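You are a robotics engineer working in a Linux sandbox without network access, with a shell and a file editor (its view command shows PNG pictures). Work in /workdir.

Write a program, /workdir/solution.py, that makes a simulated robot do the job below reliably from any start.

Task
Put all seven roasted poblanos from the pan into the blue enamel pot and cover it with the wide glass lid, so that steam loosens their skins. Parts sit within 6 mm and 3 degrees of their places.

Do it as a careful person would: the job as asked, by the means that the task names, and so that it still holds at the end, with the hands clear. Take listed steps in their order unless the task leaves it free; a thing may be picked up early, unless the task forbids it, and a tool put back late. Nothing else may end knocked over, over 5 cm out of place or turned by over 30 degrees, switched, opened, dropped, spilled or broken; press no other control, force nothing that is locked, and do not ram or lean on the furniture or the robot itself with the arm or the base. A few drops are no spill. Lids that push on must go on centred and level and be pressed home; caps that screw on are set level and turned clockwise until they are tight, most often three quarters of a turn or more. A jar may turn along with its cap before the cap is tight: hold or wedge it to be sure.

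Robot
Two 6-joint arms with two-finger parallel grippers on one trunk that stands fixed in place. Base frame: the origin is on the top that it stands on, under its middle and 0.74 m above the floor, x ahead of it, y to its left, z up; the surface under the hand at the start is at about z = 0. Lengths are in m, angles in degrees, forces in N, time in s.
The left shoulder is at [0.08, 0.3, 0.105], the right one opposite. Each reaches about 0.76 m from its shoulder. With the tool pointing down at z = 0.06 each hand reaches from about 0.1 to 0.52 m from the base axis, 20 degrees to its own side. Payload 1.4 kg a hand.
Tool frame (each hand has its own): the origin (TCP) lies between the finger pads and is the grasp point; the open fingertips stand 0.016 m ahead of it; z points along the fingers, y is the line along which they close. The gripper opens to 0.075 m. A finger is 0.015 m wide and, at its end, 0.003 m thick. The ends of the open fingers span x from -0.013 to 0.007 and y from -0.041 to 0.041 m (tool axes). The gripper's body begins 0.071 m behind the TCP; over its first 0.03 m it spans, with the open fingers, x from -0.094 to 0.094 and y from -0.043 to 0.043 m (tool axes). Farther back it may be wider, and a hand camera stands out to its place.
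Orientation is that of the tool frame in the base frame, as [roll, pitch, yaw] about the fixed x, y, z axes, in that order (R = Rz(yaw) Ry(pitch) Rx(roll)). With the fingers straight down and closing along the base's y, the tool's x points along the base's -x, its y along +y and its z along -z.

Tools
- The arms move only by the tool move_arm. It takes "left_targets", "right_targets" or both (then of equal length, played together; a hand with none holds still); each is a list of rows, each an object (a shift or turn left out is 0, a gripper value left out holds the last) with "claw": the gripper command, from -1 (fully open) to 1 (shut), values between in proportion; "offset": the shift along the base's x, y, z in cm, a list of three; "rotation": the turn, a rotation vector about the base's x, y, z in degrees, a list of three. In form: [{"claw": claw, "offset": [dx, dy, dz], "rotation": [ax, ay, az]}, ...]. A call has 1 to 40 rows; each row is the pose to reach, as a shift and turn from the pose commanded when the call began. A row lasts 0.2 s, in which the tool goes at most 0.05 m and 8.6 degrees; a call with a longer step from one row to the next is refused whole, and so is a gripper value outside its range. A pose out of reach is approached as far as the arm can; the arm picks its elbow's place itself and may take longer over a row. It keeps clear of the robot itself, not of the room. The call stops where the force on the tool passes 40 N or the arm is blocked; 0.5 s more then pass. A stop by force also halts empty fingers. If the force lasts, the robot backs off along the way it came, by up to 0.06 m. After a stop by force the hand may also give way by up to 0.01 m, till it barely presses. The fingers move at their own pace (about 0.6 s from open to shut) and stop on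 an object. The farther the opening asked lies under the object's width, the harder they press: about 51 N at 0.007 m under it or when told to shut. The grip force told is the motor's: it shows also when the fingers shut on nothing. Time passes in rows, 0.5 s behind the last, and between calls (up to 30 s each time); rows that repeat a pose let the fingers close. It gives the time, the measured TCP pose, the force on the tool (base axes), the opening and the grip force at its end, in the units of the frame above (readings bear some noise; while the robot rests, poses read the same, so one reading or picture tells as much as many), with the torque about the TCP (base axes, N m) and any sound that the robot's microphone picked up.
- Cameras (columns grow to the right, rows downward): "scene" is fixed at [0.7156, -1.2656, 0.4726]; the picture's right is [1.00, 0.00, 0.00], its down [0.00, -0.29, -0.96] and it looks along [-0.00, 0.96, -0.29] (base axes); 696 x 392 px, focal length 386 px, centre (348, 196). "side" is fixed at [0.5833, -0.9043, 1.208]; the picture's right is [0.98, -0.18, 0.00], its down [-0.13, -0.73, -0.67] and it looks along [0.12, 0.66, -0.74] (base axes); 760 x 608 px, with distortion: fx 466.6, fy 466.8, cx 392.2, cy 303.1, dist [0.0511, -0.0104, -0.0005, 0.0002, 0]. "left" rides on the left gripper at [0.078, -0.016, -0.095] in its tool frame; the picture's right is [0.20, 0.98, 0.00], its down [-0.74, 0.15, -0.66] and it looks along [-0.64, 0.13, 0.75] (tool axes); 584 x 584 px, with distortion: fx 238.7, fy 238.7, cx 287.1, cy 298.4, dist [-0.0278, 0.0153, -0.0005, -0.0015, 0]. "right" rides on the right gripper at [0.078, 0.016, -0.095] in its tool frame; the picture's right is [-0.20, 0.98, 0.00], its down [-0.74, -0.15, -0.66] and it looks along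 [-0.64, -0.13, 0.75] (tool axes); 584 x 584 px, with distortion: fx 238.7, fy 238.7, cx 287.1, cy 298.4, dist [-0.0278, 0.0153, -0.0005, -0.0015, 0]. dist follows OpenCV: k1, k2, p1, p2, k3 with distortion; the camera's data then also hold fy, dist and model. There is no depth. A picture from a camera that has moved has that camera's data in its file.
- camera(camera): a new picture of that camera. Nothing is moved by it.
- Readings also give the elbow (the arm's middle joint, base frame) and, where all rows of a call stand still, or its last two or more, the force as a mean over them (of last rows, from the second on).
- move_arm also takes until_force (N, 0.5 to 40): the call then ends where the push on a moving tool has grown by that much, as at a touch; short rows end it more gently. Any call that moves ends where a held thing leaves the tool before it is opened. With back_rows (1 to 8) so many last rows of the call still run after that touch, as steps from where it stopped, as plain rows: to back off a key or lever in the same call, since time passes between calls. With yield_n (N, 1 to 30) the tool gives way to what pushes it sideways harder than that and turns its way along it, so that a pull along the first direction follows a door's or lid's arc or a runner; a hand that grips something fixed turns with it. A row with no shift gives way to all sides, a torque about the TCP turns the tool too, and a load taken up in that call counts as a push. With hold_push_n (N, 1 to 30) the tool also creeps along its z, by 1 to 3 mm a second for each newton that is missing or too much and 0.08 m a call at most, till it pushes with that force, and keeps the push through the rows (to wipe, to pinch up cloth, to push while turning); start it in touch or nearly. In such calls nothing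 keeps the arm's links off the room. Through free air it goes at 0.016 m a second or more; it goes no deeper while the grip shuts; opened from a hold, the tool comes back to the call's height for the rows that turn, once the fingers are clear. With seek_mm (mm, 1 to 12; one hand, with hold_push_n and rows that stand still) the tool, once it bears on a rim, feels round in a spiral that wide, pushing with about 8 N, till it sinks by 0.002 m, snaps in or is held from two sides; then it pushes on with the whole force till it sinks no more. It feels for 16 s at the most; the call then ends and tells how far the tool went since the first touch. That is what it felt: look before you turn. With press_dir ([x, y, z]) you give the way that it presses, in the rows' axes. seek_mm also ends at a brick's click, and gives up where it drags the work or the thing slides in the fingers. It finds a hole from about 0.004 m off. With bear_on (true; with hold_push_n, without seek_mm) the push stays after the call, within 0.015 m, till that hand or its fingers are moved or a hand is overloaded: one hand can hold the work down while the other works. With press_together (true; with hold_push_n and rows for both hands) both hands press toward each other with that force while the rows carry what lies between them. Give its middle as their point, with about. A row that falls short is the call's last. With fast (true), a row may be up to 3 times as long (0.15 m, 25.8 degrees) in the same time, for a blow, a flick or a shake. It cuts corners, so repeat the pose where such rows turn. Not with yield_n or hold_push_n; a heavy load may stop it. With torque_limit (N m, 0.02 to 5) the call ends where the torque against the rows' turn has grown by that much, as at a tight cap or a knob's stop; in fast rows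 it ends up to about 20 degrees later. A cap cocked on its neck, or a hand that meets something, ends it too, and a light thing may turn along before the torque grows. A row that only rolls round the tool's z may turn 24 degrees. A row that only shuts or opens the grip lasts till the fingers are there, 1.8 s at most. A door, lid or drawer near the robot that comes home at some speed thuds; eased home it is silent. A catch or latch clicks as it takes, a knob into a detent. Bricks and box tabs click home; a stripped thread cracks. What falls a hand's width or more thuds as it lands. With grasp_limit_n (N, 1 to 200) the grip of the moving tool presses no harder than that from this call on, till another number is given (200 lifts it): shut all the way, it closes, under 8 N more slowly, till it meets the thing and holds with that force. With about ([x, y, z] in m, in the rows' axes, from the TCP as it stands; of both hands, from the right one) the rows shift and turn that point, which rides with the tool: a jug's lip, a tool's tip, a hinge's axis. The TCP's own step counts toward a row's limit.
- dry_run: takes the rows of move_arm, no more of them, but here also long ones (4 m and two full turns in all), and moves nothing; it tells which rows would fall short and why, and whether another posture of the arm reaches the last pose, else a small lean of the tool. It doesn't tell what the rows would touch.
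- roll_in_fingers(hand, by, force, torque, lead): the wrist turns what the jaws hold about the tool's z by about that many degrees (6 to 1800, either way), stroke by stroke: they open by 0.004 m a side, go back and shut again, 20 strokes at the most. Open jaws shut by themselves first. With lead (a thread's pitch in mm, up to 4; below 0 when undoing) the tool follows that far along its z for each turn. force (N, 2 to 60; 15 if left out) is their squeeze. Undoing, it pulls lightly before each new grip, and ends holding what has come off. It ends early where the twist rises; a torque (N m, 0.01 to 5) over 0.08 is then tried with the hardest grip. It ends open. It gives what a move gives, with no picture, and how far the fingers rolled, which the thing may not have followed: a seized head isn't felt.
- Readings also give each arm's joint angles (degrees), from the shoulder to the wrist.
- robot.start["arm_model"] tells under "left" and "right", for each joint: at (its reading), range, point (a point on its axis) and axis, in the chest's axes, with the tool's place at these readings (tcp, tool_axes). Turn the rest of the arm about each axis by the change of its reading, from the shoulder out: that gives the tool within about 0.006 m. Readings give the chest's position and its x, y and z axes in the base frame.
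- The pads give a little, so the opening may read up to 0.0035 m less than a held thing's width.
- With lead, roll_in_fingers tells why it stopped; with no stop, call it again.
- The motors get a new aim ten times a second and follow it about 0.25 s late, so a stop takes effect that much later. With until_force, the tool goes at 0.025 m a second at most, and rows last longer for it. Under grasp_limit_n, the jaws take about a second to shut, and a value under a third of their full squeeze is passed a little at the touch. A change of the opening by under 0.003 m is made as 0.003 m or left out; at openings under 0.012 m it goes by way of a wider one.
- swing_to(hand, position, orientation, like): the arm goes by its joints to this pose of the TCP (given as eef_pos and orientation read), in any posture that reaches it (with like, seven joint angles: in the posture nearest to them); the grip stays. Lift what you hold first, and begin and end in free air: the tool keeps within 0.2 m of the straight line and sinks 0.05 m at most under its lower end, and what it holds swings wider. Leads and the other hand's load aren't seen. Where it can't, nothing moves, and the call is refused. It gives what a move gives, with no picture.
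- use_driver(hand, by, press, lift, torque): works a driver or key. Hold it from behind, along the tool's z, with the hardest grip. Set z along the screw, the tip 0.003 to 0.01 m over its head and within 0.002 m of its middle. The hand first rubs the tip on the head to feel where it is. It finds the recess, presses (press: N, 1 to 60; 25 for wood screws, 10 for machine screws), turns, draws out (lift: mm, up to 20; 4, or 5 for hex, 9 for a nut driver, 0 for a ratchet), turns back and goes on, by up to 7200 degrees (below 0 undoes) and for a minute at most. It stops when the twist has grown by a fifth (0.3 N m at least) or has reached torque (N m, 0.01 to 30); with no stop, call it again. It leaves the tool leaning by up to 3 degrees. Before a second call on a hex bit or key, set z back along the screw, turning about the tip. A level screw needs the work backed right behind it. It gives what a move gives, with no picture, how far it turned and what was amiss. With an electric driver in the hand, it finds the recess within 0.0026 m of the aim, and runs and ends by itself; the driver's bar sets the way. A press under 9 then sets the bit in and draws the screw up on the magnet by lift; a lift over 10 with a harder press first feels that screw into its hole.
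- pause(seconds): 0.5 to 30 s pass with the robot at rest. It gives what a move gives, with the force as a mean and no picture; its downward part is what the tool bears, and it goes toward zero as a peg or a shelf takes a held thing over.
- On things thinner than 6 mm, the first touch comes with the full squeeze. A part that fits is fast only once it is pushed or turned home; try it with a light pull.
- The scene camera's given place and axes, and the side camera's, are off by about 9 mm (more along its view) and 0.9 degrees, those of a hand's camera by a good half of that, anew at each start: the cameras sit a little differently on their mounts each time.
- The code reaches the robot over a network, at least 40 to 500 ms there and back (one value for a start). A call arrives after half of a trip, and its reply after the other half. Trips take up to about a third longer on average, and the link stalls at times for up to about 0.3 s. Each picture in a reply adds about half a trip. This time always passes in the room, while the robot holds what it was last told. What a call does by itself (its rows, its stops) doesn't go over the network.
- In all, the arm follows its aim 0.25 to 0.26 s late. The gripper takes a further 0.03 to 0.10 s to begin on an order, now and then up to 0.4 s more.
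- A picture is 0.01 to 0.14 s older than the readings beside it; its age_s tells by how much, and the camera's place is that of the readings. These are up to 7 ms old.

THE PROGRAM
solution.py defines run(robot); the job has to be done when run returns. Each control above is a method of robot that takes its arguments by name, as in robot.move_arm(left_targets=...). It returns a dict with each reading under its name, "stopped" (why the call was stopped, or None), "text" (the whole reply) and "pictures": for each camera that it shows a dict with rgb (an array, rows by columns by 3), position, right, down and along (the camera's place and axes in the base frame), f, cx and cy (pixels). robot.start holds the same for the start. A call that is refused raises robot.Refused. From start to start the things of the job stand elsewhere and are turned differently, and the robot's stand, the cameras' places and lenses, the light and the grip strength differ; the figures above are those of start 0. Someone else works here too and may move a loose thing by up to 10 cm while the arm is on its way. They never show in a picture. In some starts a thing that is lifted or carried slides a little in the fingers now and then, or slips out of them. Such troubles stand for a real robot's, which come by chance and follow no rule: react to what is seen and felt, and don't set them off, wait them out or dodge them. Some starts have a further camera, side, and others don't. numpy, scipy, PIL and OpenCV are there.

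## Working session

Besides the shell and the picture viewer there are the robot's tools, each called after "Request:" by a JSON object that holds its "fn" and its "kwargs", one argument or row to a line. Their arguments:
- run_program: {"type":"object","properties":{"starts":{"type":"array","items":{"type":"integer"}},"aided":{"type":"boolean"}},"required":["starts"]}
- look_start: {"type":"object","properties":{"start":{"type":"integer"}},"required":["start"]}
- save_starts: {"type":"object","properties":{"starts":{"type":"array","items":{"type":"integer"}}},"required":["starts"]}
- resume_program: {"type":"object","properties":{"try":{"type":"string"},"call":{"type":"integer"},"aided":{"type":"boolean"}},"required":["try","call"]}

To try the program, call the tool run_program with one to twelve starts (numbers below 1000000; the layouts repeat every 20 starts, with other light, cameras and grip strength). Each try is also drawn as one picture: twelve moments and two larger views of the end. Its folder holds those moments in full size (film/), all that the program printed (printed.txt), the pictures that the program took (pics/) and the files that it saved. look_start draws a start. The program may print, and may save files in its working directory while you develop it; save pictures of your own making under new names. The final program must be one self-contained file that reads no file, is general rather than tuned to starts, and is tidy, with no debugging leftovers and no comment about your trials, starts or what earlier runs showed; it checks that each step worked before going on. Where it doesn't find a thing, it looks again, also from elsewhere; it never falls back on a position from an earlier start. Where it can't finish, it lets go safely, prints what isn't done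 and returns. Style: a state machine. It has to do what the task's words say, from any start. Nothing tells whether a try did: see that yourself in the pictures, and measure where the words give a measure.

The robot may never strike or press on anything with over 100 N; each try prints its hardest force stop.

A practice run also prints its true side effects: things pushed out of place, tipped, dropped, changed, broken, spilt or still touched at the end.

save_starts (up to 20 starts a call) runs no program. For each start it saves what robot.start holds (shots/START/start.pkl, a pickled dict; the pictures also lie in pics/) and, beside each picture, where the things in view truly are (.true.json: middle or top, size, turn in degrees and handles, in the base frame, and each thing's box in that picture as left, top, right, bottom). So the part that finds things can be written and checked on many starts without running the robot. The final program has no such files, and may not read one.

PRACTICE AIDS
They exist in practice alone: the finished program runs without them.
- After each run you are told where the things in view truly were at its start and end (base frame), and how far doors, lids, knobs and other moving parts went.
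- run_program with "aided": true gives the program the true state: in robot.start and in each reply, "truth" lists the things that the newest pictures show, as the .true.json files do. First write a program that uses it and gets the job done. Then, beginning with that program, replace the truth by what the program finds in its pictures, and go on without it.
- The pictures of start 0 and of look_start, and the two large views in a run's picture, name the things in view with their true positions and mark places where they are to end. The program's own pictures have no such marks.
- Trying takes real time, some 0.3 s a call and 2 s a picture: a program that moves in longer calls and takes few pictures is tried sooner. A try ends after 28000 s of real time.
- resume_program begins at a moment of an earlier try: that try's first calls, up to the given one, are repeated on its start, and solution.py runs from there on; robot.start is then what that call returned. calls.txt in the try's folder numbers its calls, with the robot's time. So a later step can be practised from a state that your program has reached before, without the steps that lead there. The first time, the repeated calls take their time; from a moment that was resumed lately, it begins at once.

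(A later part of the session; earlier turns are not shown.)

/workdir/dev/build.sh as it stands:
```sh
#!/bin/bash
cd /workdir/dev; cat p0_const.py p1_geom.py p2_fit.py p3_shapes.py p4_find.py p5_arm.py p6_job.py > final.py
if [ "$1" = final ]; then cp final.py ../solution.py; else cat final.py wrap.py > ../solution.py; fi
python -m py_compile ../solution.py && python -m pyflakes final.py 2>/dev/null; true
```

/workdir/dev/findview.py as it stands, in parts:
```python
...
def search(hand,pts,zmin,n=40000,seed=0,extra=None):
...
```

```bash
cd /workdir/runs; for s in 134372 145492 178842; do echo "=== $s"; grep -n -B22 -A8 "^STATE recover " 044_start$s/dev.log | cut -c1-210; done; echo ==== ; grep -n -B8 -A8 "^STATE recover_lid" 044_start201205/dev.log | cut -c1-210
```

```text
=== 134372
46-   look 8 right
47-      find_pot (array([ 0.347 ,  0.0668, -0.0018, -0.0035, -0.0053]), 0.88)
48-      handle_direction None
49-STATE approach t 62.4 call 33 skewR [-4.5  2.  -0.4] -0.0004 w 0.0748 gf 0.0 in 1
50-   move r ok goal [ 0.425 -0.195  0.103] err [2.6 0.3 4.5] lean 12 roll -68 w 0.0748 F [-2.0, 0.5, 1.6] call 34
51-   look 9 right
52-      find_poblanos (0.418 -0.186 85 m0.85) (0.490 -0.212 275 m0.78) (0.346 -0.212 270 m0.74)
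53-   move r ok goal [ 0.417 -0.193  0.066] err [ 0.9 -0.4 -0.8] lean 12 roll -67 w 0.0748 F [5.5, -0.2, 0.4] call 36
54-   look 10 right
55-      find_poblanos (0.416 -0.178 75 m0.82) (0.488 -0.208 275 m0.65) (0.346 -0.212 270 m0.64)
56-STATE grasp t 67.8 call 37 skewR [-4.5  2.  -0.4] -0.0004 w 0.0748 gf 0.0 in 1
57-   move r ok goal [ 0.417 -0.175  0.051] err [ 0.2 -0.3  2.9] lean 12 roll -54 w 0.0748 F [-0.1, -1.3, 2.1] call 38
58-   move r ok goal [ 0.417 -0.175  0.045] err [0.1 0.4 0.2] lean 12 roll -54 w 0.0748 F [-0.1, -0.7, 2.2] call 39
59-   move r ok goal [ 0.417 -0.175  0.04 ] err [-1.   0.6 -0.3] lean 12 roll -54 w 0.0748 F [-1.2, 0.0, 1.9] call 40
60-   move r ok goal [ 0.417 -0.175  0.035] err [ 0.  -0.5 -0.2] lean 12 roll -54 w 0.0748 F [0.9, 0.4, 2.6] call 41
61-   move r ok goal [ 0.417 -0.175  0.03 ] err [-0.7 -0.8  0.6] lean 12 roll -54 w 0.0748 F [0.9, 1.2, 1.9] call 42
62-   move r ok goal [ 0.417 -0.175  0.025] err [-0.3 -0.9  0.4] lean 12 roll -54 w 0.0748 F [0.8, 0.9, 2.3] call 43
63-   move r ok goal [ 0.417 -0.175  0.02 ] err [-0.7  0.9  0.3] lean 12 roll -54 w 0.0748 F [0.2, 0.4, 2.1] call 44
64-   move r ok goal [ 0.417 -0.175  0.015] err [-0.9 -0.8  3. ] lean 12 roll -54 w 0.0748 F [-0.1, 0.3, 5.1] call 45
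65-   move r ok goal [ 0.417 -0.175  0.01 ] err [-1.  -0.7  7.8] lean 12 roll -54 w 0.0748 F [2.6, 0.8, 10.0] call 46
66-   move r ok goal [ 0.417 -0.175  0.034] err [-4.8 -1.3 -3.8] lean 12 roll -54 w 0.075 F [-0.5, 0.3, -2.6] call 51
67-   move r ok goal [ 0.417 -0.175  0.034] err [-0.1  0.6 -0.1] lean 12 roll -54 w 0.075 F [0.2, 0.3, -2.5] call 52
68:STATE recover t 100.6 call 54 skewR [-4.5  2.  -0.4] 0.0 w 0.0 gf 5.7 in 1
69-   move r ok goal [ 0.424 -0.172  0.185] err [-1.4  1.1  2.1] lean 20 roll -54 w 0.0498 F [0.9, -0.3, -1.8] call 57
70-STATE inspect_pot t 105.8 call 57 skewR [-4.5  2.  -0.4] 0.0 w 0.0498 gf 0.1 in 1
71-   move r ok goal [0.319 0.032 0.183] err [-3.5  1.1  0.1] lean 20 roll -21 w 0.0748 F [-4.3, -6.2, -6.0] call 58
72-   look 11 right
73-      find_pot (array([ 0.3452,  0.0661, -0.0024, -0.0016, -0.007 ]), 0.89)
74-      handle_direction -13
75-STATE approach t 108.2 call 59 skewR [-4.4  1.9 -0.5] 0.0 w 0.0748 gf 0.2 in 1
76-STATE survey t 108.2 call 59 skewR [-4.4  1.9 -0.5] 0.0 w 0.0748 gf 0.2 in 1
=== 145492
172-      handle_direction None
173-STATE approach t 238.1 call 125 skewR [-5.1  2.8  0.5] -0.0001 w 0.075 gf 0.0 in 5
174-   move r ok goal [ 0.271 -0.207  0.105] err [-0.4  1.  -1.5] lean 0 roll -50 w 0.075 F [0.3, 0.9, 2.3] call 126
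175-   look 25 right
176-      find_poblanos (0.264 -0.218 265 m0.85)
177-   move r ok goal [ 0.264 -0.221  0.067] err [1.2 0.7 2.3] lean 0 roll -57 w 0.075 F [1.6, 2.9, 0.9] call 128
178-   look 26 right
179-      find_poblanos (0.262 -0.222 260 m0.83)
180-STATE grasp t 245.5 call 129 skewR [-5.1  2.8  0.5] -0.0001 w 0.075 gf 0.0 in 5
181-   move r ok goal [ 0.261 -0.225  0.05 ] err [ 0.3 -0.1 -1.4] lean 0 roll -53 w 0.075 F [0.3, 0.6, 2.6] call 130
182-   move r ok goal [ 0.261 -0.225  0.044] err [ 0.4 -0.2 -0.4] lean 0 roll -53 w 0.075 F [-0.3, 0.5, 1.3] call 131
183-   move r ok goal [ 0.261 -0.225  0.039] err [-0.8  0.4 -0.6] lean 0 roll -53 w 0.075 F [-0.1, 0.4, 1.9] call 132
184-   move r ok goal [ 0.261 -0.225  0.034] err [ 0.3 -0.2 -0.4] lean 0 roll -53 w 0.075 F [0.6, 0.0, 1.9] call 133
185-   move r ok goal [ 0.261 -0.225  0.029] err [-0.8 -0.2 -0.8] lean 0 roll -53 w 0.075 F [0.3, -0.2, 2.0] call 134
186-   move r ok goal [ 0.261 -0.225  0.024] err [ 0.1 -1.4 -1. ] lean 0 roll -53 w 0.075 F [0.2, 0.9, 1.8] call 135
187-   move r ok goal [ 0.261 -0.225  0.019] err [-0.1 -0.4  2.1] lean 0 roll -53 w 0.075 F [-0.3, -0.4, 5.0] call 136
188-   move r ok goal [ 0.261 -0.225  0.014] err [-0.1 -0.4  6.8] lean 0 roll -53 w 0.0748 F [0.6, 1.6, 9.4] call 137
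189-   move r ok goal [ 0.261 -0.225  0.033] err [-1.  -0.7  0.1] lean 0 roll -53 w 0.0745 F [-0.6, -0.4, -3.4] call 142
190-STATE lift t 272.5 call 144 skewR [-5.1  2.8  0.5] -0.0001 w 0.0456 gf 10.5 in 5
191-   STOPPED stopped in row 5 (right hand): the held thing left the tool; the commanded pose is now the measured one call 145
192-   move r STOP goal [ 0.26  -0.225  0.088] err [ 0.8  0.2 -5.4] lean 0 roll -53 w 0.0296 F [-0.4, -0.7, -1.7] call 145
193-   EXC Trouble('stopped in row 5 (right hand): the held thing left the tool; the commanded pose is now the measured one')
194:STATE recover t 274.2 call 145 skewR [-5.1  2.8  0.5] -0.0001 w 0.0296 gf 0.1 in 5
195-   move r ok goal [ 0.261 -0.226  0.185] err [-1.9 -0.   0.8] lean 13 roll -52 w 0.0504 F [0.5, -1.4, -3.3] call 150
196-STATE inspect_pot t 282.6 call 150 skewR [-5.1  2.8  0.5] -0.0001 w 0.0504 gf 0.0 in 5
197-   move r ok goal [0.321 0.033 0.184] err [-0.  -0.5  2.7] lean 23 roll -26 w 0.075 F [-4.3, -6.6, -4.2] call 151
198-   look 27 right
199-      find_pot (array([ 0.3471,  0.0669, -0.0022,  0.0036, -0.0046]), 0.85)
200-      handle_direction -14
201-STATE approach t 285.5 call 152 skewR [-5.   2.8  0.4] -0.0001 w 0.075 gf 0.2 in 5
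202-STATE survey t 285.5 call 152 skewR [-5.   2.8  0.4] -0.0001 w 0.075 gf 0.2 in 5
=== 178842
174-STATE approach t 231.5 call 126 skewR [-5.4  0.8 -1. ] -0.0 w 0.0749 gf 0.1 in 5
175-   move r ok goal [ 0.487 -0.297  0.105] err [1.1 0.4 1.3] lean 7 roll 75 w 0.0749 F [-0.9, 0.6, 1.3] call 127
176-   look 25 right
177-      find_poblanos (0.494 -0.296 275 m0.89)
178-   move r ok goal [ 0.494 -0.299  0.067] err [ 0.4 -0.4  0.1] lean 2 roll 80 w 0.0749 F [-8.1, 1.3, -2.3] call 129
179-   look 26 right
180-      find_poblanos (0.496 -0.300 275 m0.89)
181-STATE grasp t 239.1 call 130 skewR [-5.4  0.8 -1. ] -0.0 w 0.0749 gf 0.0 in 5
182-   move r ok goal [ 0.496 -0.303  0.05 ] err [-0.7  0.6  1.6] lean 0 roll 80 w 0.0749 F [-6.5, 1.6, -0.8] call 131
183-   move r ok goal [ 0.496 -0.303  0.044] err [ 2.4 -0.7  4. ] lean 0 roll 80 w 0.0749 F [-0.5, 0.4, 1.3] call 132
184-   move r ok goal [ 0.496 -0.303  0.039] err [ 2.4 -0.3  3.6] lean 0 roll 80 w 0.0749 F [0.6, 0.2, 1.2] call 133
185-   move r ok goal [ 0.496 -0.303  0.034] err [ 2.6 -0.6  2.9] lean 0 roll 80 w 0.0749 F [0.0, 1.0, 1.5] call 134
186-   move r ok goal [ 0.496 -0.303  0.029] err [ 2.5 -0.7  3.7] lean 0 roll 80 w 0.0749 F [0.3, 0.1, 2.2] call 135
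187-   move r ok goal [ 0.496 -0.303  0.024] err [ 2.9 -1.   3.5] lean 0 roll 80 w 0.0749 F [-0.1, 0.2, 3.3] call 136
188-   move r ok goal [ 0.496 -0.303  0.019] err [ 2.8 -0.8  8.3] lean 0 roll 80 w 0.0749 F [1.3, -0.3, 5.5] call 137
189-STATE lift t 256.1 call 140 skewR [-5.4  0.8 -1. ] -0.0 w 0.0483 gf 10.4 in 5
190-   move r ok goal [ 0.5   -0.304  0.078] err [-1.1 -0.1 -7.8] lean 3 roll 80 w 0.0483 F [-0.3, 0.1, -3.3] call 141
191-STATE carry t 258.0 call 141 skewR [-5.4  0.8 -1. ] -0.0 w 0.0483 gf 10.5 in 5
192-   STOPPED stopped in row 9 (right hand): the held thing left the tool; the commanded pose is now the measured one call 142
193-   SOUND heard: thud
194-   move r STOP goal [ 0.321 -0.068  0.185] err [ 153.8 -163.3    5.7] lean 13 roll 85 w 0.0194 F [1.8, 0.4, 0.8] call 142
195-   EXC Trouble('stopped in row 9 (right hand): the held thing left the tool; the commanded pose is now the measured one')
196:STATE recover t 261.5 call 142 skewR [-5.4  0.8 -1. ] -0.0 w 0.0194 gf 0.1 in 5
197-STATE inspect_pot t 266.2 call 145 skewR [-5.4  0.8 -1. ] -0.0 w 0.0502 gf 0.0 in 5
198-   move r ok goal [ 0.321 -0.068  0.185] err [-0.6  0.3  4.2] lean 13 roll 85 w 0.0749 F [4.8, 2.3, 3.0] call 146
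199-   look 27 right
200-      find_pot (array([ 0.3567, -0.0332, -0.002 ,  0.0037,  0.0096]), 0.84)
201-      handle_direction None
202-      area_gained -0.00161
203-STATE approach t 268.6 call 147 skewR [-5.5  0.8 -1. ] -0.0 w 0.0749 gf 0.0 in 5
204-STATE survey t 268.6 call 147 skewR [-5.5  0.8 -1. ] -0.0 w 0.0749 gf 0.0 in 5
====
261-      fit_lid (array([ 0.3761,  0.4269, -0.0017,  0.005 , -0.0064]), 0.89)
262-   move l ok goal [0.376 0.427 0.052] err [0.9 0.8 2.5] lean 21 roll -1 w 0.0749 F [-1.2, 1.0, 1.7] call 184
263-   look 39 left
264-      fit_lid (array([ 0.3763,  0.4251, -0.0014,  0.0043, -0.0062]), 0.81)
265-STATE lift_lid t 353.3 call 187 skewR [ 1.6  2.  -0. ] -0.0013 w 0.0749 gf 0.2 in 7
266-   STOPPED stopped in row 8 (left hand): the held thing left the tool; the commanded pose is now the measured one call 188
267-   move l STOP goal [0.377 0.427 0.094] err [ 1.8  0.9 -2.4] lean 21 roll -0 w 0.0 F [-0.3, 1.1, -2.0] call 188
268-   EXC Trouble('stopped in row 8 (left hand): the held thing left the tool; the commanded pose is now the measured one')
269:STATE recover_lid t 355.6 call 188 skewR [ 1.6  2.  -0. ] -0.0013 w 0.0749 gf 0.2 in 7
270-   move l ok goal [0.358 0.42  0.147] err [ 1.6  0.3 -3.5] lean 21 roll -0 w 0.0749 F [0.6, 0.5, -2.9] call 192
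271-STATE find_lid t 362.2 call 192 skewR [ 1.6  2.  -0. ] -0.0013 w 0.0749 gf 0.1 in 7
272-   move l ok goal [0.206 0.356 0.253] err [-4.7 -1.7  1.4] lean 31 roll -11 w 0.0749 F [-0.2, 1.8, 1.9] call 193
273-   look 40 left
274-      fit_lid (array([ 0.3692,  0.4189, -0.0026,  0.0008,  0.0023]), 0.97)
275-STATE take_lid t 364.8 call 194 skewR [ 1.6  2.  -0. ] -0.0013 w 0.0749 gf 0.1 in 7
276-   move l ok goal [0.336 0.406 0.145] err [ 1.4 -1.1 -2.2] lean 21 roll -0 w 0.0749 F [-0.5, -0.6, 1.1] call 195
277-   look 41 left
```

```bash
cd /workdir/runs; python - <<'EOF'
import re,glob
for f in sorted(glob.glob('044_*/dev.log')):
    m=0; w=None; st=''
    for l in open(f):
        if l.startswith('STATE'): st=l.split()[1]
        r=re.search(r"F \[(.*?)\]",l)
        if r and l.strip().startswith('move r') and st=='grasp':
            F=[float(x) for x in r.group(1).split(',')]
            if F[2]>m: m=F[2]
    print(f.split('/')[0], 'max upward force while grasping', m)
EOF
```

```text
044_start101011 max upward force while grasping 8.6
044_start112131 max upward force while grasping 9.6
044_start123251 max upward force while grasping 9.5
044_start134372 max upward force while grasping 10.0
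044_start145492 max upward force while grasping 9.4
044_start156600 max upward force while grasping 11.3
044_start167721 max upward force while grasping 10.4
044_start178842 max upward force while grasping 9.1
044_start189963 max upward force while grasping 11.9
044_start190084 max upward force while grasping 12.2
044_start201205 max upward force while grasping 10.2
044_start212326 max upward force while grasping 9.2
```

```bash
cd /workdir/dev; ./build.sh final; cmp ../solution.py final.py && echo same; grep -n "open(\|pickle\|truth\|print(" ../solution.py; python -c "print([s%20 for s in [310107,321228,332349,343470,354593,365614,376735,387856,398977,409098,410119,421251]])"
```

```text
same
1030:        print(f"Not done, because {reason}: {self.delivered} of {POBLANOS} poblanos are known to be in the pot, "
[7, 8, 9, 10, 13, 14, 15, 16, 17, 18, 19, 11]
```

Request:
{"fn": "run_program", "kwargs": {
  "starts": [310107,321228,332349,343470,354593,365614,376735,387856,398977,409098,410119,421251],
  "aided": false
}}

```text
start 310107: the program ran to its end; ended at 518 s after 254 calls; force stops 0; side effects: none; picture: runs/045_start310107/film.png
truly, at the start (base frame, m): blue enamel pot middle [0.4, 0.13, 0.055], turned 165.0 degrees; roasted poblano middle [0.547, -0.141, 0.021], turned -156.0 degrees; roasted poblano middle [0.471, -0.124, 0.021], turned 12.0 degrees; roasted poblano middle [0.391, -0.138, 0.021], turned -159.0 degrees; roasted poblano middle [0.311, -0.137, 0.021], turned -169.0 degrees; roasted poblano middle [0.513, -0.267, 0.021], turned 27.0 degrees; roasted poblano middle [0.426, -0.28, 0.021], turned -170.0 degrees; roasted poblano middle [0.344, -0.264, 0.021], turned 22.0 degrees; wide glass lid middle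 [0.444, 0.472, 0.03], turned 95.0 degrees; roasting pan middle [0.429, -0.203, 0.007], turned 89.0 degrees; mill spindle middle [0.305, -0.448, 0.098], turned 90.0 degrees; spindle block middle [0.305, -0.47, 0.019], turned 90.0 degrees; clay dish middle [0.16, -0.455, 0.019], turned 90.0 degrees; nylon bush middle [0.245, -0.552, 0.012], turned 90.0 degrees; feed worm middle [0.255, -0.615, 0.017], turned 90.0 degrees; crank grip middle [0.193, -0.64, 0.021], turned 90.0 degrees
truly, at the end (base frame, m): blue enamel pot middle [0.4, 0.13, 0.055], turned 165.0 degrees; roasted poblano middle [0.321, 0.112, 0.026], turned 65.0 degrees; roasted poblano middle [0.345, 0.059, 0.021], turned -82.0 degrees; roasted poblano middle [0.426, 0.083, 0.021], turned 84.0 degrees; roasted poblano middle [0.373, 0.18, 0.032], turned -7.0 degrees; roasted poblano middle [0.436, 0.193, 0.021], turned -47.0 degrees; roasted poblano middle [0.477, 0.152, 0.021], turned 134.0 degrees; roasted poblano middle [0.35, 0.145, 0.021], turned -133.0 degrees; wide glass lid middle [0.4, 0.13, 0.132], turned 43.0 degrees; roasting pan middle [0.429, -0.203, 0.007], turned 89.0 degrees; mill spindle middle [0.305, -0.448, 0.098], turned 90.0 degrees

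start 321228: the program ran to its end; ended at 372 s after 210 calls; force stops 0; side effects: none; picture: runs/045_start321228/film.png
truly, at the start (base frame, m): blue enamel pot middle [0.35, 0.08, 0.055], turned 165.0 degrees; roasted poblano middle [0.494, -0.198, 0.021], turned -156.0 degrees; roasted poblano middle [0.417, -0.183, 0.021], turned 13.0 degrees; roasted poblano middle [0.337, -0.198, 0.021], turned -159.0 degrees; roasted poblano middle [0.258, -0.198, 0.021], turned -169.0 degrees; roasted poblano middle [0.461, -0.325, 0.021], turned 28.0 degrees; roasted poblano middle [0.374, -0.34, 0.021], turned -170.0 degrees; roasted poblano middle [0.292, -0.325, 0.021], turned 23.0 degrees; wide glass lid middle [0.368, 0.433, 0.03], turned 91.0 degrees; roasting pan middle [0.377, -0.262, 0.007], turned 90.0 degrees; mill spindle middle [0.255, -0.498, 0.098], turned 90.0 degrees; spindle block middle [0.255, -0.52, 0.019], turned 90.0 degrees; clay dish middle [0.11, -0.505, 0.019], turned 90.0 degrees; nylon bush middle [0.195, -0.602, 0.012], turned 90.0 degrees
truly, at the end (base frame, m): blue enamel pot middle [0.351, 0.08, 0.055], turned 165.0 degrees; roasted poblano middle [0.24, 0.097, 0.017], turned -119.0 degrees; roasted poblano middle [0.417, 0.063, 0.021], turned 79.0 degrees; roasted poblano middle [0.299, 0.045, 0.021], turned -171.0 degrees; roasted poblano middle [0.372, 0.196, 0.023], turned -84.0 degrees; roasted poblano middle [0.357, 0.004, 0.021], turned -21.0 degrees; roasted poblano middle [0.395, 0.132, 0.021], turned -47.0 degrees; roasted poblano middle [0.311, 0.127, 0.021], turned -114.0 degrees; wide glass lid middle [0.35, 0.081, 0.132], turned 34.0 degrees; roasting pan middle [0.377, -0.263, 0.007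], turned 90.0 degrees; mill spindle middle [0.255, -0.498, 0.098], turned 90.0 degrees

start 332349: the program ran to its end; ended at 385 s after 208 calls; force stops 0; side effects: none; picture: runs/045_start332349/film.png
truly, at the start (base frame, m): blue enamel pot middle [0.4, -0.02, 0.055], turned 165.0 degrees; roasted poblano middle [0.541, -0.293, 0.021], turned -156.0 degrees; roasted poblano middle [0.465, -0.277, 0.021], turned 13.0 degrees; roasted poblano middle [0.385, -0.292, 0.021], turned -159.0 degrees; roasted poblano middle [0.305, -0.292, 0.021], turned -169.0 degrees; roasted poblano middle [0.508, -0.419, 0.021], turned 28.0 degrees; roasted poblano middle [0.422, -0.434, 0.021], turned -170.0 degrees; roasted poblano middle [0.339, -0.419, 0.021], turned 23.0 degrees; wide glass lid middle [0.437, 0.326, 0.03], turned 95.0 degrees; roasting pan middle [0.424, -0.357, 0.007], turned 90.0 degrees; mill spindle middle [0.305, -0.598, 0.098], turned 90.0 degrees; spindle block middle [0.305, -0.62, 0.019], turned 90.0 degrees; clay dish middle [0.16, -0.605, 0.019], turned 90.0 degrees; slotted divider middle [0.369, 0.27, -0.31], turned 90.0 degrees; slotted divider middle [0.333, 0.27, -0.31], turned 90.0 degrees; corn husk tamale middle [0.351, -0.152, -0.284], turned 90.0 degrees
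truly, at the end (base frame, m): blue enamel pot middle [0.4, -0.02, 0.055], turned 165.0 degrees; roasted poblano middle [0.319, -0.05, 0.021], turned -106.0 degrees; roasted poblano middle [0.388, -0.045, 0.021], turned 42.0 degrees; roasted poblano middle [0.451, 0.033, 0.021], turned 19.0 degrees; roasted poblano middle [0.455, -0.061, 0.021], turned 78.0 degrees; roasted poblano middle [0.349, 0.021, 0.021], turned 124.0 degrees; roasted poblano middle [0.517, -0.023, 0.022], turned -164.0 degrees; roasted poblano middle [0.413, 0.035, 0.031], turned 0.0 degrees; wide glass lid middle [0.401, -0.019, 0.132], turned 49.0 degrees; roasting pan middle [0.424, -0.356, 0.007], turned 90.0 degrees; mill spindle middle [0.305, -0.598, 0.098], turned 90.0 degrees

start 343470: the program ran to its end; ended at 377 s after 208 calls; force stops 0; side effects: none; picture: runs/045_start343470/film.png
truly, at the start (base frame, m): blue enamel pot middle [0.26, 0.036, 0.055], turned 6.0 degrees; roasted poblano middle [0.483, -0.238, 0.021], turned -156.0 degrees; roasted poblano middle [0.407, -0.222, 0.021], turned 12.0 degrees; roasted poblano middle [0.326, -0.236, 0.021], turned -159.0 degrees; roasted poblano middle [0.247, -0.235, 0.021], turned -169.0 degrees; roasted poblano middle [0.449, -0.364, 0.021], turned 27.0 degrees; roasted poblano middle [0.362, -0.378, 0.021], turned -170.0 degrees; roasted poblano middle [0.28, -0.362, 0.021], turned 22.0 degrees; wide glass lid middle [0.405, 0.371, 0.03], turned 92.0 degrees; roasting pan middle [0.365, -0.301, 0.007], turned 89.0 degrees; mill spindle middle [0.255, -0.548, 0.098], turned 90.0 degrees; spindle block middle [0.255, -0.57, 0.019], turned 90.0 degrees; crank washer middle [0.255, -0.598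, 0.039], turned 90.0 degrees; clay dish middle [0.11, -0.555, 0.019], turned 90.0 degrees; nylon bush middle [0.195, -0.652, 0.012], turned 90.0 degrees; wing nut middle [0.275, -0.7, 0.01], turned -170.0 degrees
truly, at the end (base frame, m): blue enamel pot middle [0.26, 0.036, 0.055], turned 6.0 degrees; roasted poblano middle [0.338, 0.07, 0.028], turned -162.0 degrees; roasted poblano middle [0.328, -0.012, 0.031], turned 97.0 degrees; roasted poblano middle [0.251, -0.035, 0.021], turned -34.0 degrees; roasted poblano middle [0.227, 0.099, 0.032], turned -11.0 degrees; roasted poblano middle [0.277, 0.123, 0.021], turned 89.0 degrees; roasted poblano middle [0.278, 0.055, 0.021], turned -176.0 degrees; roasted poblano middle [0.197, 0.036, 0.021], turned 64.0 degrees; wide glass lid middle [0.261, 0.037, 0.132], turned 32.0 degrees; roasting pan middle [0.365, -0.301, 0.007], turned 89.0 degrees; mill spindle middle [0.255, -0.548, 0.098], turned 90.0 degrees

start 354593: the program ran to its end; ended at 378 s after 209 calls; force stops 0; side effects: none; picture: runs/045_start354593/film.png
truly, at the start (base frame, m): blue enamel pot middle [0.356, -0.024, 0.055], turned 174.0 degrees; roasted poblano middle [0.537, -0.286, 0.021], turned -156.0 degrees; roasted poblano middle [0.461, -0.27, 0.021], turned 13.0 degrees; roasted poblano middle [0.381, -0.286, 0.021], turned -159.0 degrees; roasted poblano middle [0.301, -0.285, 0.021], turned -169.0 degrees; roasted poblano middle [0.505, -0.412, 0.021], turned 28.0 degrees; roasted poblano middle [0.418, -0.427, 0.021], turned -170.0 degrees; roasted poblano middle [0.335, -0.412, 0.021], turned 23.0 degrees; wide glass lid middle [0.418, 0.321, 0.03], turned 95.0 degrees; mill spindle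 middle [0.305, -0.598, 0.098], turned 90.0 degrees; clay dish middle [0.16, -0.605, 0.019], turned 90.0 degrees; spindle block middle [0.305, -0.62, 0.019], turned 90.0 degrees; crank washer middle [0.305, -0.648, 0.039], turned 90.0 degrees; nylon bush middle [0.245, -0.702, 0.012], turned 90.0 degrees; bearing bridge middle [0.05, -0.69, 0.007], turned 90.0 degrees; feed worm middle [0.255, -0.765, 0.017], turned 90.0 degrees
truly, at the end (base frame, m): blue enamel pot middle [0.356, -0.024, 0.055], turned 174.0 degrees; roasted poblano middle [0.42, -0.053, 0.037], turned 44.0 degrees; roasted poblano middle [0.373, 0.008, 0.021], turned 115.0 degrees; roasted poblano middle [0.287, -0.003, 0.021], turned -132.0 degrees; roasted poblano middle [0.446, -0.004, 0.021], turned 178.0 degrees; roasted poblano middle [0.386, -0.091, 0.021], turned -155.0 degrees; roasted poblano middle [0.341, 0.054, 0.021], turned 119.0 degrees; roasted poblano middle [0.336, -0.063, 0.021], turned 156.0 degrees; wide glass lid middle [0.354, -0.023, 0.132], turned 47.0 degrees; roasting pan middle [0.42, -0.35, 0.007], turned 90.0 degrees; mill spindle middle [0.305, -0.598, 0.098], turned 90.0 degrees

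start 365614: the program ran to its end; ended at 364 s after 207 calls; force stops 0; side effects: none; picture: runs/045_start365614/film.png
truly, at the start (base frame, m): blue enamel pot middle [0.35, 0.08, 0.055], turned 165.0 degrees; roasted poblano middle [0.497, -0.205, 0.021], turned -158.0 degrees; roasted poblano middle [0.422, -0.186, 0.021], turned 10.0 degrees; roasted poblano middle [0.341, -0.197, 0.021], turned -161.0 degrees; roasted poblano middle [0.262, -0.193, 0.021], turned -171.0 degrees; roasted poblano middle [0.459, -0.33, 0.021], turned 25.0 degrees; roasted poblano middle [0.372, -0.341, 0.021], turned -172.0 degrees; roasted poblano middle [0.29, -0.321, 0.021], turned 20.0 degrees; wide glass lid middle [0.401, 0.422, 0.03], turned 86.0 degrees; roasting pan middle [0.377, -0.263, 0.007], turned 87.0 degrees; mill spindle middle [0.255, -0.498, 0.098], turned 90.0 degrees; spindle block middle [0.255, -0.52, 0.019], turned 90.0 degrees; clay dish middle [0.11, -0.505, 0.019], turned 90.0 degrees; nylon bush middle [0.195, -0.602, 0.012], turned 90.0 degrees; feed worm middle [0.205, -0.665, 0.017], turned 90.0 degrees; corn husk tamale middle [0.301, 0.152, -0.284], turned 90.0 degrees
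truly, at the end (base frame, m): blue enamel pot middle [0.35, 0.08, 0.055], turned 165.0 degrees; roasted poblano middle [0.38, 0.182, 0.026], turned -87.0 degrees; roasted poblano middle [0.401, 0.09, 0.021], turned 134.0 degrees; roasted poblano middle [0.334, 0.017, 0.021], turned 109.0 degrees; roasted poblano middle [0.41, 0.03, 0.021], turned 174.0 degrees; roasted poblano middle [0.322, 0.124, 0.021], turned 62.0 degrees; roasted poblano middle [0.28, 0.067, 0.021], turned -118.0 degrees; roasted poblano middle [0.405, 0.142, 0.021], turned -150.0 degrees; wide glass lid middle [0.349, 0.08, 0.132], turned 30.0 degrees; roasting pan middle [0.377, -0.263, 0.007], turned 87.0 degrees; mill spindle middle [0.255, -0.498, 0.098], turned 90.0 degrees

start 376735: the program ran to its end; ended at 398 s after 209 calls; force stops 0; side effects: none; picture: runs/045_start376735/film.png
truly, at the start (base frame, m): blue enamel pot middle [0.302, 0.087, 0.055], turned 171.0 degrees; roasted poblano middle [0.487, -0.202, 0.021], turned -156.0 degrees; roasted poblano middle [0.411, -0.186, 0.021], turned 12.0 degrees; roasted poblano middle [0.331, -0.2, 0.021], turned -159.0 degrees; roasted poblano middle [0.251, -0.198, 0.021], turned -169.0 degrees; roasted poblano middle [0.453, -0.328, 0.021], turned 27.0 degrees; roasted poblano middle [0.366, -0.342, 0.021], turned -170.0 degrees; roasted poblano middle [0.283, -0.325, 0.021], turned 22.0 degrees; wide glass lid middle [0.42, 0.43, 0.03], turned -2.0 degrees; roasting pan middle [0.369, -0.265, 0.007], turned 89.0 degrees; mill spindle middle [0.255, -0.498, 0.098], turned 90.0 degrees; spindle block middle [0.255, -0.52, 0.019], turned 90.0 degrees; crank washer middle [0.255, -0.548, 0.039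], turned 90.0 degrees; clay dish middle [0.11, -0.505, 0.019], turned 90.0 degrees; nylon bush middle [0.195, -0.602, 0.012], turned 90.0 degrees; wing nut middle [0.275, -0.65, 0.01], turned -170.0 degrees
truly, at the end (base frame, m): blue enamel pot middle [0.304, 0.088, 0.055], turned 170.0 degrees; roasted poblano middle [0.303, 0.164, 0.021], turned 151.0 degrees; roasted poblano middle [0.365, 0.043, 0.021], turned 86.0 degrees; roasted poblano middle [0.247, 0.11, 0.021], turned -120.0 degrees; roasted poblano middle [0.394, 0.12, 0.021], turned -162.0 degrees; roasted poblano middle [0.265, 0.185, 0.025], turned -58.0 degrees; roasted poblano middle [0.34, 0.132, 0.021], turned -20.0 degrees; roasted poblano middle [0.263, 0.035, 0.021], turned 109.0 degrees; wide glass lid middle [0.304, 0.088, 0.132], turned -63.0 degrees; roasting pan middle [0.369, -0.265, 0.007], turned 89.0 degrees; mill spindle middle [0.255, -0.498, 0.098], turned 90.0 degrees

start 387856: the program ran to its end; ended at 378 s after 206 calls; force stops 0; side effects: none; picture: runs/045_start387856/film.png
truly, at the start (base frame, m): blue enamel pot middle [0.258, -0.005, 0.055], turned 175.0 degrees; roasted poblano middle [0.492, -0.279, 0.021], turned -154.0 degrees; roasted poblano middle [0.415, -0.265, 0.021], turned 14.0 degrees; roasted poblano middle [0.336, -0.282, 0.021], turned -157.0 degrees; roasted poblano middle [0.256, -0.284, 0.021], turned -167.0 degrees; roasted poblano middle [0.463, -0.406, 0.021], turned 29.0 degrees; roasted poblano middle [0.376, -0.423, 0.021], turned -168.0 degrees; roasted poblano middle [0.293, -0.41, 0.021], turned 24.0 degrees; wide glass lid middle [0.365, 0.323, 0.03], turned 95.0 degrees; roasting pan middle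 [0.377, -0.346, 0.007], turned 91.0 degrees; mill spindle middle [0.255, -0.598, 0.098], turned 90.0 degrees; spindle block middle [0.255, -0.62, 0.019], turned 90.0 degrees; crank washer middle [0.255, -0.648, 0.039], turned 90.0 degrees; slotted divider middle [0.319, 0.27, -0.31], turned 90.0 degrees; clay dish middle [0.11, -0.605, 0.019], turned 90.0 degrees; slotted divider middle [0.283, 0.27, -0.31], turned 90.0 degrees
truly, at the end (base frame, m): blue enamel pot middle [0.258, -0.005, 0.055], turned 175.0 degrees; roasted poblano middle [0.238, -0.056, 0.03], turned 121.0 degrees; roasted poblano middle [0.202, -0.006, 0.021], turned 98.0 degrees; roasted poblano middle [0.29, 0.006, 0.021], turned 74.0 degrees; roasted poblano middle [0.243, 0.059, 0.021], turned 129.0 degrees; roasted poblano middle [0.371, -0.021, 0.03], turned 180.0 degrees; roasted poblano middle [0.331, 0.048, 0.021], turned 125.0 degrees; roasted poblano middle [0.283, -0.069, 0.021], turned -85.0 degrees; wide glass lid middle [0.257, -0.004, 0.132], turned 36.0 degrees; roasting pan middle [0.377, -0.346, 0.007], turned 91.0 degrees; mill spindle middle [0.255, -0.598, 0.098], turned 90.0 degrees

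start 398977: the program ran to its end; ended at 419 s after 216 calls; force stops 0; side effects: none; picture: runs/045_start398977/film.png
truly, at the start (base frame, m): blue enamel pot middle [0.4, 0.13, 0.055], turned 165.0 degrees; roasted poblano middle [0.55, -0.155, 0.021], turned -159.0 degrees; roasted poblano middle [0.475, -0.135, 0.021], turned 9.0 degrees; roasted poblano middle [0.394, -0.145, 0.021], turned -162.0 degrees; roasted poblano middle [0.315, -0.14, 0.021], turned -172.0 degrees; roasted poblano middle [0.51, -0.279, 0.021], turned 24.0 degrees; roasted poblano middle [0.423, -0.289, 0.021], turned -173.0 degrees; roasted poblano middle [0.341, -0.269, 0.021], turned 19.0 degrees; wide glass lid middle [0.477, 0.489, 0.03], turned 0.0 degrees; roasting pan middle [0.43, -0.212, 0.007], turned 86.0 degrees; mill spindle middle [0.305, -0.448, 0.098], turned 90.0 degrees; spindle block middle [0.305, -0.47, 0.019], turned 90.0 degrees; crank washer middle [0.305, -0.498, 0.039], turned 90.0 degrees; clay dish middle [0.16, -0.455, 0.019], turned 90.0 degrees; nylon bush middle [0.245, -0.552, 0.012], turned 90.0 degrees; wing nut middle [0.325, -0.6, 0.01], turned -170.0 degrees
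truly, at the end (base frame, m): blue enamel pot middle [0.4, 0.13, 0.055], turned 165.0 degrees; roasted poblano middle [0.471, 0.146, 0.021], turned -85.0 degrees; roasted poblano middle [0.313, 0.082, 0.027], turned 0.0 degrees; roasted poblano middle [0.442, 0.109, 0.021], turned -110.0 degrees; roasted poblano middle [0.395, 0.054, 0.021], turned 125.0 degrees; roasted poblano middle [0.371, 0.188, 0.025], turned 30.0 degrees; roasted poblano middle [0.452, 0.191, 0.021], turned -67.0 degrees; roasted poblano middle [0.367, 0.119, 0.021], turned 67.0 degrees; wide glass lid middle [0.399, 0.129, 0.132], turned -49.0 degrees; roasting pan middle [0.43, -0.212, 0.007], turned 86.0 degrees; mill spindle middle [0.305, -0.448, 0.098], turned 90.0 degrees

start 409098: the program ran to its end; ended at 587 s after 322 calls; force stops 0; side effects: none; picture: runs/045_start409098/film.png
truly, at the start (base frame, m): blue enamel pot middle [0.38, 0.135, 0.055], turned 168.0 degrees; roasted poblano middle [0.558, -0.145, 0.021], turned -155.0 degrees; roasted poblano middle [0.481, -0.13, 0.021], turned 13.0 degrees; roasted poblano middle [0.401, -0.146, 0.021], turned -158.0 degrees; roasted poblano middle [0.322, -0.146, 0.021], turned -168.0 degrees; roasted poblano middle [0.526, -0.272, 0.021], turned 28.0 degrees; roasted poblano middle [0.44, -0.288, 0.021], turned -169.0 degrees; roasted poblano middle [0.357, -0.273, 0.021], turned 23.0 degrees; wide glass lid middle [0.425, 0.461, 0.03], turned 90.0 degrees; roasting pan middle [0.441, -0.21, 0.007], turned 90.0 degrees; mill spindle middle [0.305, -0.448, 0.098], turned 90.0 degrees; spindle block middle [0.305, -0.47, 0.019], turned 90.0 degrees; crank washer middle [0.305, -0.498, 0.039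], turned 90.0 degrees; clay dish middle [0.16, -0.455, 0.019], turned 90.0 degrees; nylon bush middle [0.245, -0.552, 0.012], turned 90.0 degrees; wing nut middle [0.325, -0.6, 0.01], turned -170.0 degrees
truly, at the end (base frame, m): blue enamel pot middle [0.38, 0.135, 0.055], turned 168.0 degrees; roasted poblano middle [0.34, 0.092, 0.034], turned 22.0 degrees; roasted poblano middle [0.372, 0.222, 0.021], turned -29.0 degrees; roasted poblano middle [0.326, 0.153, 0.021], turned -98.0 degrees; roasted poblano middle [0.325, -0.147, 0.021], turned -162.0 degrees; roasted poblano middle [0.407, 0.154, 0.021], turned 76.0 degrees; roasted poblano middle [0.402, 0.091, 0.021], turned 86.0 degrees; roasted poblano middle [0.445, 0.203, 0.021], turned 56.0 degrees; wide glass lid middle [0.425, 0.461, 0.03], turned 90.0 degrees; roasting pan middle [0.441, -0.21, 0.007], turned 90.0 degrees; mill spindle middle [0.305, -0.448, 0.098], turned 90.0 degrees; spindle block middle [0.305, -0.47, 0.019], turned 90.0 degrees; crank washer middle [0.305, -0.498, 0.039], turned 90.0 degrees; clay dish middle [0.16, -0.455, 0.019], turned 90.0 degrees; nylon bush middle [0.245, -0.552, 0.012], turned 90.0 degrees
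Not done, because too many tries to carry: 6 of 7 poblanos are known to be in the pot, and it is not covered.

start 410119: the program ran to its end; ended at 410 s after 208 calls; force stops 0; side effects: none; picture: runs/045_start410119/film.png
truly, at the start (base frame, m): blue enamel pot middle [0.388, 0.134, 0.055], turned -174.0 degrees; roasted poblano middle [0.541, -0.137, 0.021], turned -153.0 degrees; roasted poblano middle [0.464, -0.125, 0.021], turned 15.0 degrees; roasted poblano middle [0.385, -0.144, 0.021], turned -156.0 degrees; roasted poblano middle [0.306, -0.148, 0.021], turned -166.0 degrees; roasted poblano middle [0.515, -0.265, 0.021], turned 30.0 degrees; roasted poblano middle [0.429, -0.284, 0.021], turned -167.0 degrees; roasted poblano middle [0.345, -0.273, 0.021], turned 25.0 degrees; wide glass lid middle [0.428, 0.488, 0.03], turned -163.0 degrees; roasting pan middle [0.427, -0.207, 0.007], turned 93.0 degrees; mill spindle middle [0.305, -0.448, 0.098], turned 90.0 degrees; spindle block middle [0.305, -0.47, 0.019], turned 90.0 degrees; crank washer middle [0.305, -0.498, 0.039], turned 90.0 degrees; clay dish middle [0.16, -0.455, 0.019], turned 90.0 degrees; nylon bush middle [0.245, -0.552, 0.012], turned 90.0 degrees; wing nut middle [0.325, -0.6, 0.01], turned -170.0 degrees
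truly, at the end (base frame, m): blue enamel pot middle [0.388, 0.134, 0.055], turned -174.0 degrees; roasted poblano middle [0.433, 0.121, 0.021], turned -102.0 degrees; roasted poblano middle [0.335, 0.074, 0.021], turned 15.0 degrees; roasted poblano middle [0.394, 0.059, 0.021], turned -36.0 degrees; roasted poblano middle [0.379, 0.209, 0.021], turned -158.0 degrees; roasted poblano middle [0.453, 0.157, 0.025], turned -100.0 degrees; roasted poblano middle [0.337, 0.155, 0.021], turned -110.0 degrees; roasted poblano middle [0.452, 0.198, 0.021], turned 89.0 degrees; wide glass lid middle [0.387, 0.134, 0.132], turned 141.0 degrees; roasting pan middle [0.427, -0.207, 0.007], turned 93.0 degrees; mill spindle middle [0.305, -0.448, 0.098], turned 90.0 degrees

start 421251: the program ran to its end; ended at 366 s after 206 calls; force stops 0; side effects: none; picture: runs/045_start421251/film.png
truly, at the start (base frame, m): blue enamel pot middle [0.4, 0.08, 0.055], turned 165.0 degrees; roasted poblano middle [0.554, -0.197, 0.021], turned -157.0 degrees; roasted poblano middle [0.478, -0.18, 0.021], turned 11.0 degrees; roasted poblano middle [0.398, -0.193, 0.021], turned -160.0 degrees; roasted poblano middle [0.318, -0.19, 0.021], turned -170.0 degrees; roasted poblano middle [0.518, -0.323, 0.021], turned 26.0 degrees; roasted poblano middle [0.431, -0.335, 0.021], turned -171.0 degrees; roasted poblano middle [0.348, -0.318, 0.021], turned 21.0 degrees; wide glass lid middle [0.425, 0.423, 0.03], turned 89.0 degrees; roasting pan middle [0.435, -0.258, 0.007], turned 88.0 degrees; mill spindle middle [0.305, -0.498, 0.098], turned 90.0 degrees; spindle block middle [0.305, -0.52, 0.019], turned 90.0 degrees; clay dish middle [0.16, -0.505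, 0.019], turned 90.0 degrees; corn husk tamale middle [0.351, 0.152, -0.284], turned 90.0 degrees; slotted divider middle [0.369, 0.37, -0.31], turned 90.0 degrees; slotted divider middle [0.333, 0.37, -0.31], turned 90.0 degrees
truly, at the end (base frame, m): blue enamel pot middle [0.4, 0.08, 0.055], turned 165.0 degrees; roasted poblano middle [0.383, 0.005, 0.034], turned 26.0 degrees; roasted poblano middle [0.507, 0.101, 0.026], turned 171.0 degrees; roasted poblano middle [0.348, 0.055, 0.021], turned -98.0 degrees; roasted poblano middle [0.422, 0.027, 0.021], turned -153.0 degrees; roasted poblano middle [0.362, 0.113, 0.021], turned 50.0 degrees; roasted poblano middle [0.455, 0.149, 0.021], turned -79.0 degrees; roasted poblano middle [0.438, 0.085, 0.021], turned 65.0 degrees; wide glass lid middle [0.4, 0.081, 0.132], turned 33.0 degrees; roasting pan middle [0.435, -0.258, 0.007], turned 88.0 degrees; mill spindle middle [0.305, -0.498, 0.098], turned 90.0 degrees
```

View /workdir/runs/045_start409098/film.png

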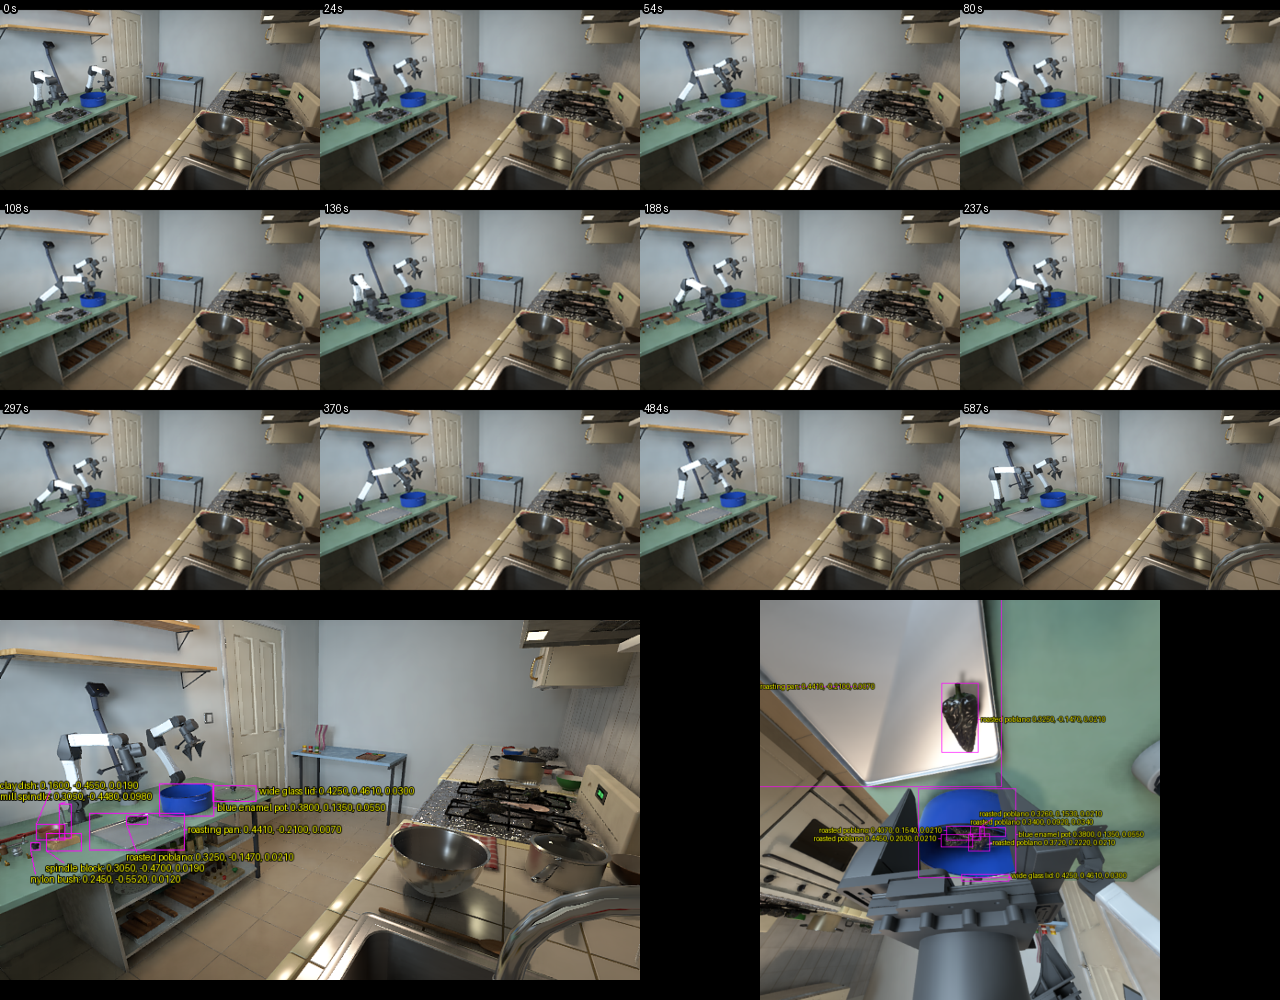

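```bash
cd /workdir/runs/045_start409098; sed -n 140,330p calls.txt | tr '\n' ';'; echo; ls pics | grep png | tr '\n' ' '; echo; echo; cat ../045_start310107/calls.txt | awk '{printf "%s", ($4=="camera")?"C":"m"}'; echo
```

```text
140 285.9 s move_arm;141 287.5 s move_arm;142 289.5 s move_arm;143 291.1 s move_arm;144 292.7 s move_arm;145 295.9 s move_arm;146 297.5 s move_arm;147 299.4 s move_arm;148 304.3 s move_arm;149 304.5 s camera;150 310.1 s move_arm;151 311.8 s move_arm;152 314.4 s move_arm;153 316.0 s move_arm;154 316.3 s camera;155 318.9 s move_arm;156 319.2 s camera;157 322.5 s move_arm;158 322.8 s camera;159 325.0 s move_arm;160 325.2 s camera;161 327.6 s move_arm;162 329.2 s move_arm;163 330.8 s move_arm;164 332.4 s move_arm;165 334.0 s move_arm;166 335.6 s move_arm;167 337.2 s move_arm;168 339.0 s move_arm;169 340.6 s move_arm;170 343.9 s move_arm;171 345.5 s move_arm;172 347.5 s move_arm;173 351.7 s move_arm;174 352.0 s camera;175 354.7 s move_arm;176 355.0 s camera;177 357.8 s move_arm;178 358.1 s camera;179 360.9 s move_arm;180 361.2 s camera;181 364.1 s move_arm;182 364.4 s camera;183 367.2 s move_arm;184 367.5 s camera;185 370.4 s move_arm;186 370.6 s camera;187 373.4 s move_arm;188 373.7 s camera;189 376.5 s move_arm;190 376.8 s camera;191 379.7 s move_arm;192 380.0 s camera;193 382.9 s move_arm;194 383.2 s camera;195 385.9 s move_arm;196 386.1 s camera;197 389.1 s move_arm;198 389.3 s camera;199 392.1 s move_arm;200 392.3 s camera;201 395.2 s move_arm;202 395.5 s camera;203 398.1 s move_arm;204 398.4 s camera;205 401.3 s move_arm;206 401.5 s camera;207 404.2 s move_arm;208 404.4 s camera;209 407.3 s move_arm;210 407.6 s camera;211 410.3 s move_arm;212 410.6 s camera;213 413.4 s move_arm;214 413.7 s camera;215 416.4 s move_arm;216 416.7 s camera;217 419.6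 s move_arm;218 419.9 s camera;219 422.6 s move_arm;220 422.9 s camera;221 425.7 s move_arm;222 426.0 s camera;223 428.7 s move_arm;224 429.0 s camera;225 431.9 s move_arm;226 432.2 s camera;227 435.0 s move_arm;228 435.3 s camera;229 438.1 s move_arm;230 438.4 s camera;231 441.1 s move_arm;232 441.4 s camera;233 444.2 s move_arm;234 444.4 s camera;235 447.3 s move_arm;236 447.6 s camera;237 450.4 s move_arm;238 450.7 s camera;239 453.3 s move_arm;240 453.6 s camera;241 456.4 s move_arm;242 456.7 s camera;243 459.4 s move_arm;244 459.6 s camera;245 462.6 s move_arm;246 462.9 s camera;247 465.6 s move_arm;248 465.9 s camera;249 468.9 s move_arm;250 469.2 s camera;251 471.9 s move_arm;252 472.2 s camera;253 475.0 s move_arm;254 475.3 s camera;255 478.0 s move_arm;256 478.3 s camera;257 481.1 s move_arm;258 481.4 s camera;259 484.0 s move_arm;260 484.2 s camera;261 487.1 s move_arm;262 487.3 s camera;263 490.2 s move_arm;264 490.4 s camera;265 493.2 s move_arm;266 493.5 s camera;267 496.4 s move_arm;268 496.7 s camera;269 499.7 s move_arm;270 500.0 s camera;271 502.8 s move_arm;272 503.1 s camera;273 505.9 s move_arm;274 506.2 s camera;275 508.8 s move_arm;276 509.1 s camera;277 511.9 s move_arm;278 512.2 s camera;279 515.1 s move_arm;280 515.4 s camera;281 518.2 s move_arm;282 518.5 s camera;283 521.1 s move_arm;284 521.4 s camera;285 524.2 s move_arm;286 524.5 s camera;287 527.4 s move_arm;288 527.6 s camera;289 530.5 s move_arm;290 530.7 s camera;291 533.4 s move_arm;292 533.6 s camera;293 536.5 s move_arm;294 536.7 s camera;295 539.4 s move_arm;296 539.7 s camera;297 542.6 s move_arm;298 542.9 s camera;299 545.7 s move_arm;300 546.0 s camera;301 548.9 s move_arm;302 549.2 s camera;303 551.8 s move_arm;304 552.0 s camera;305 554.9 s move_arm;306 555.1 s camera;307 558.0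 s move_arm;308 558.3 s camera;309 561.9 s move_arm;310 565.9 s move_arm;311 567.7 s move_arm;312 569.5 s move_arm;313 571.0 s move_arm;314 572.8 s move_arm;315 574.8 s move_arm;316 576.4 s move_arm;317 578.0 s move_arm;318 579.6 s move_arm;319 581.0 s move_arm;320 582.8 s move_arm;321 584.9 s move_arm;322 586.9 s move_arm;
000_left.png 000_right.png 000_scene.png 000_side.png 005_left.png 007_right.png 010_right.png 012_right.png 016_right.png 018_right.png 037_right.png 044_right.png 047_right.png 049_right.png 067_right.png 074_right.png 076_right.png 079_right.png 096_right.png 104_right.png 106_right.png 108_right.png 126_right.png 132_right.png 134_right.png 137_right.png 154_right.png 159_right.png 162_right.png 164_right.png 166_right.png 183_right.png 189_right.png 191_right.png 193_right.png 195_right.png 211_right.png 213_right.png 215_right.png 217_right.png 219_right.png 221_right.png 224_right.png 226_right.png 228_right.png 230_right.png 232_right.png 234_right.png 236_right.png 239_right.png 241_right.png 243_right.png 245_right.png 247_right.png 249_right.png 251_right.png 254_right.png 256_right.png 258_right.png 260_right.png 262_right.png 264_right.png 266_right.png 268_right.png 271_right.png 273_right.png 275_right.png 277_right.png 279_right.png 281_right.png 283_right.png 286_right.png 288_right.png 290_right.png 292_right.png 294_right.png 296_right.png 298_right.png 300_right.png 303_right.png 305_right.png 307_right.png 309_right.png 311_right.png 313_right.png 315_right.png 317_right.png 319_right.png 322_right.png 324_right.png 326_right.png 328_right.png 330_right.png 332_right.png 334_right.png 336_right.png 338_right.png 341_right.png 343_right.png 345_right.png 347_right.png 349_right.png 351_right.png 353_right.png 

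mmmCmCmCmCmCmCmmmmmmmmmmmmmCmmmmCmCmCmmmmmmmmmmmmmCmmmmCmCmCmmmmmmmmmmmmmCmmmmmCmCmCmmmmmmmmmmmmmCmCmCmmmmCmCmCmmmmmmmmmmmmmCmmmmCmCmCmmmmmmmmmmmmmCmCmCmCmCmCmCmCmCmCmCmCmCmCmCmCmCmCmCmCmCmmmmCmCmCmmmmmmmmmmmmmmCmmmmCmCmCmCmCmCmCmCmCmmmmmCmCmCmCmCmCmmmmC
```

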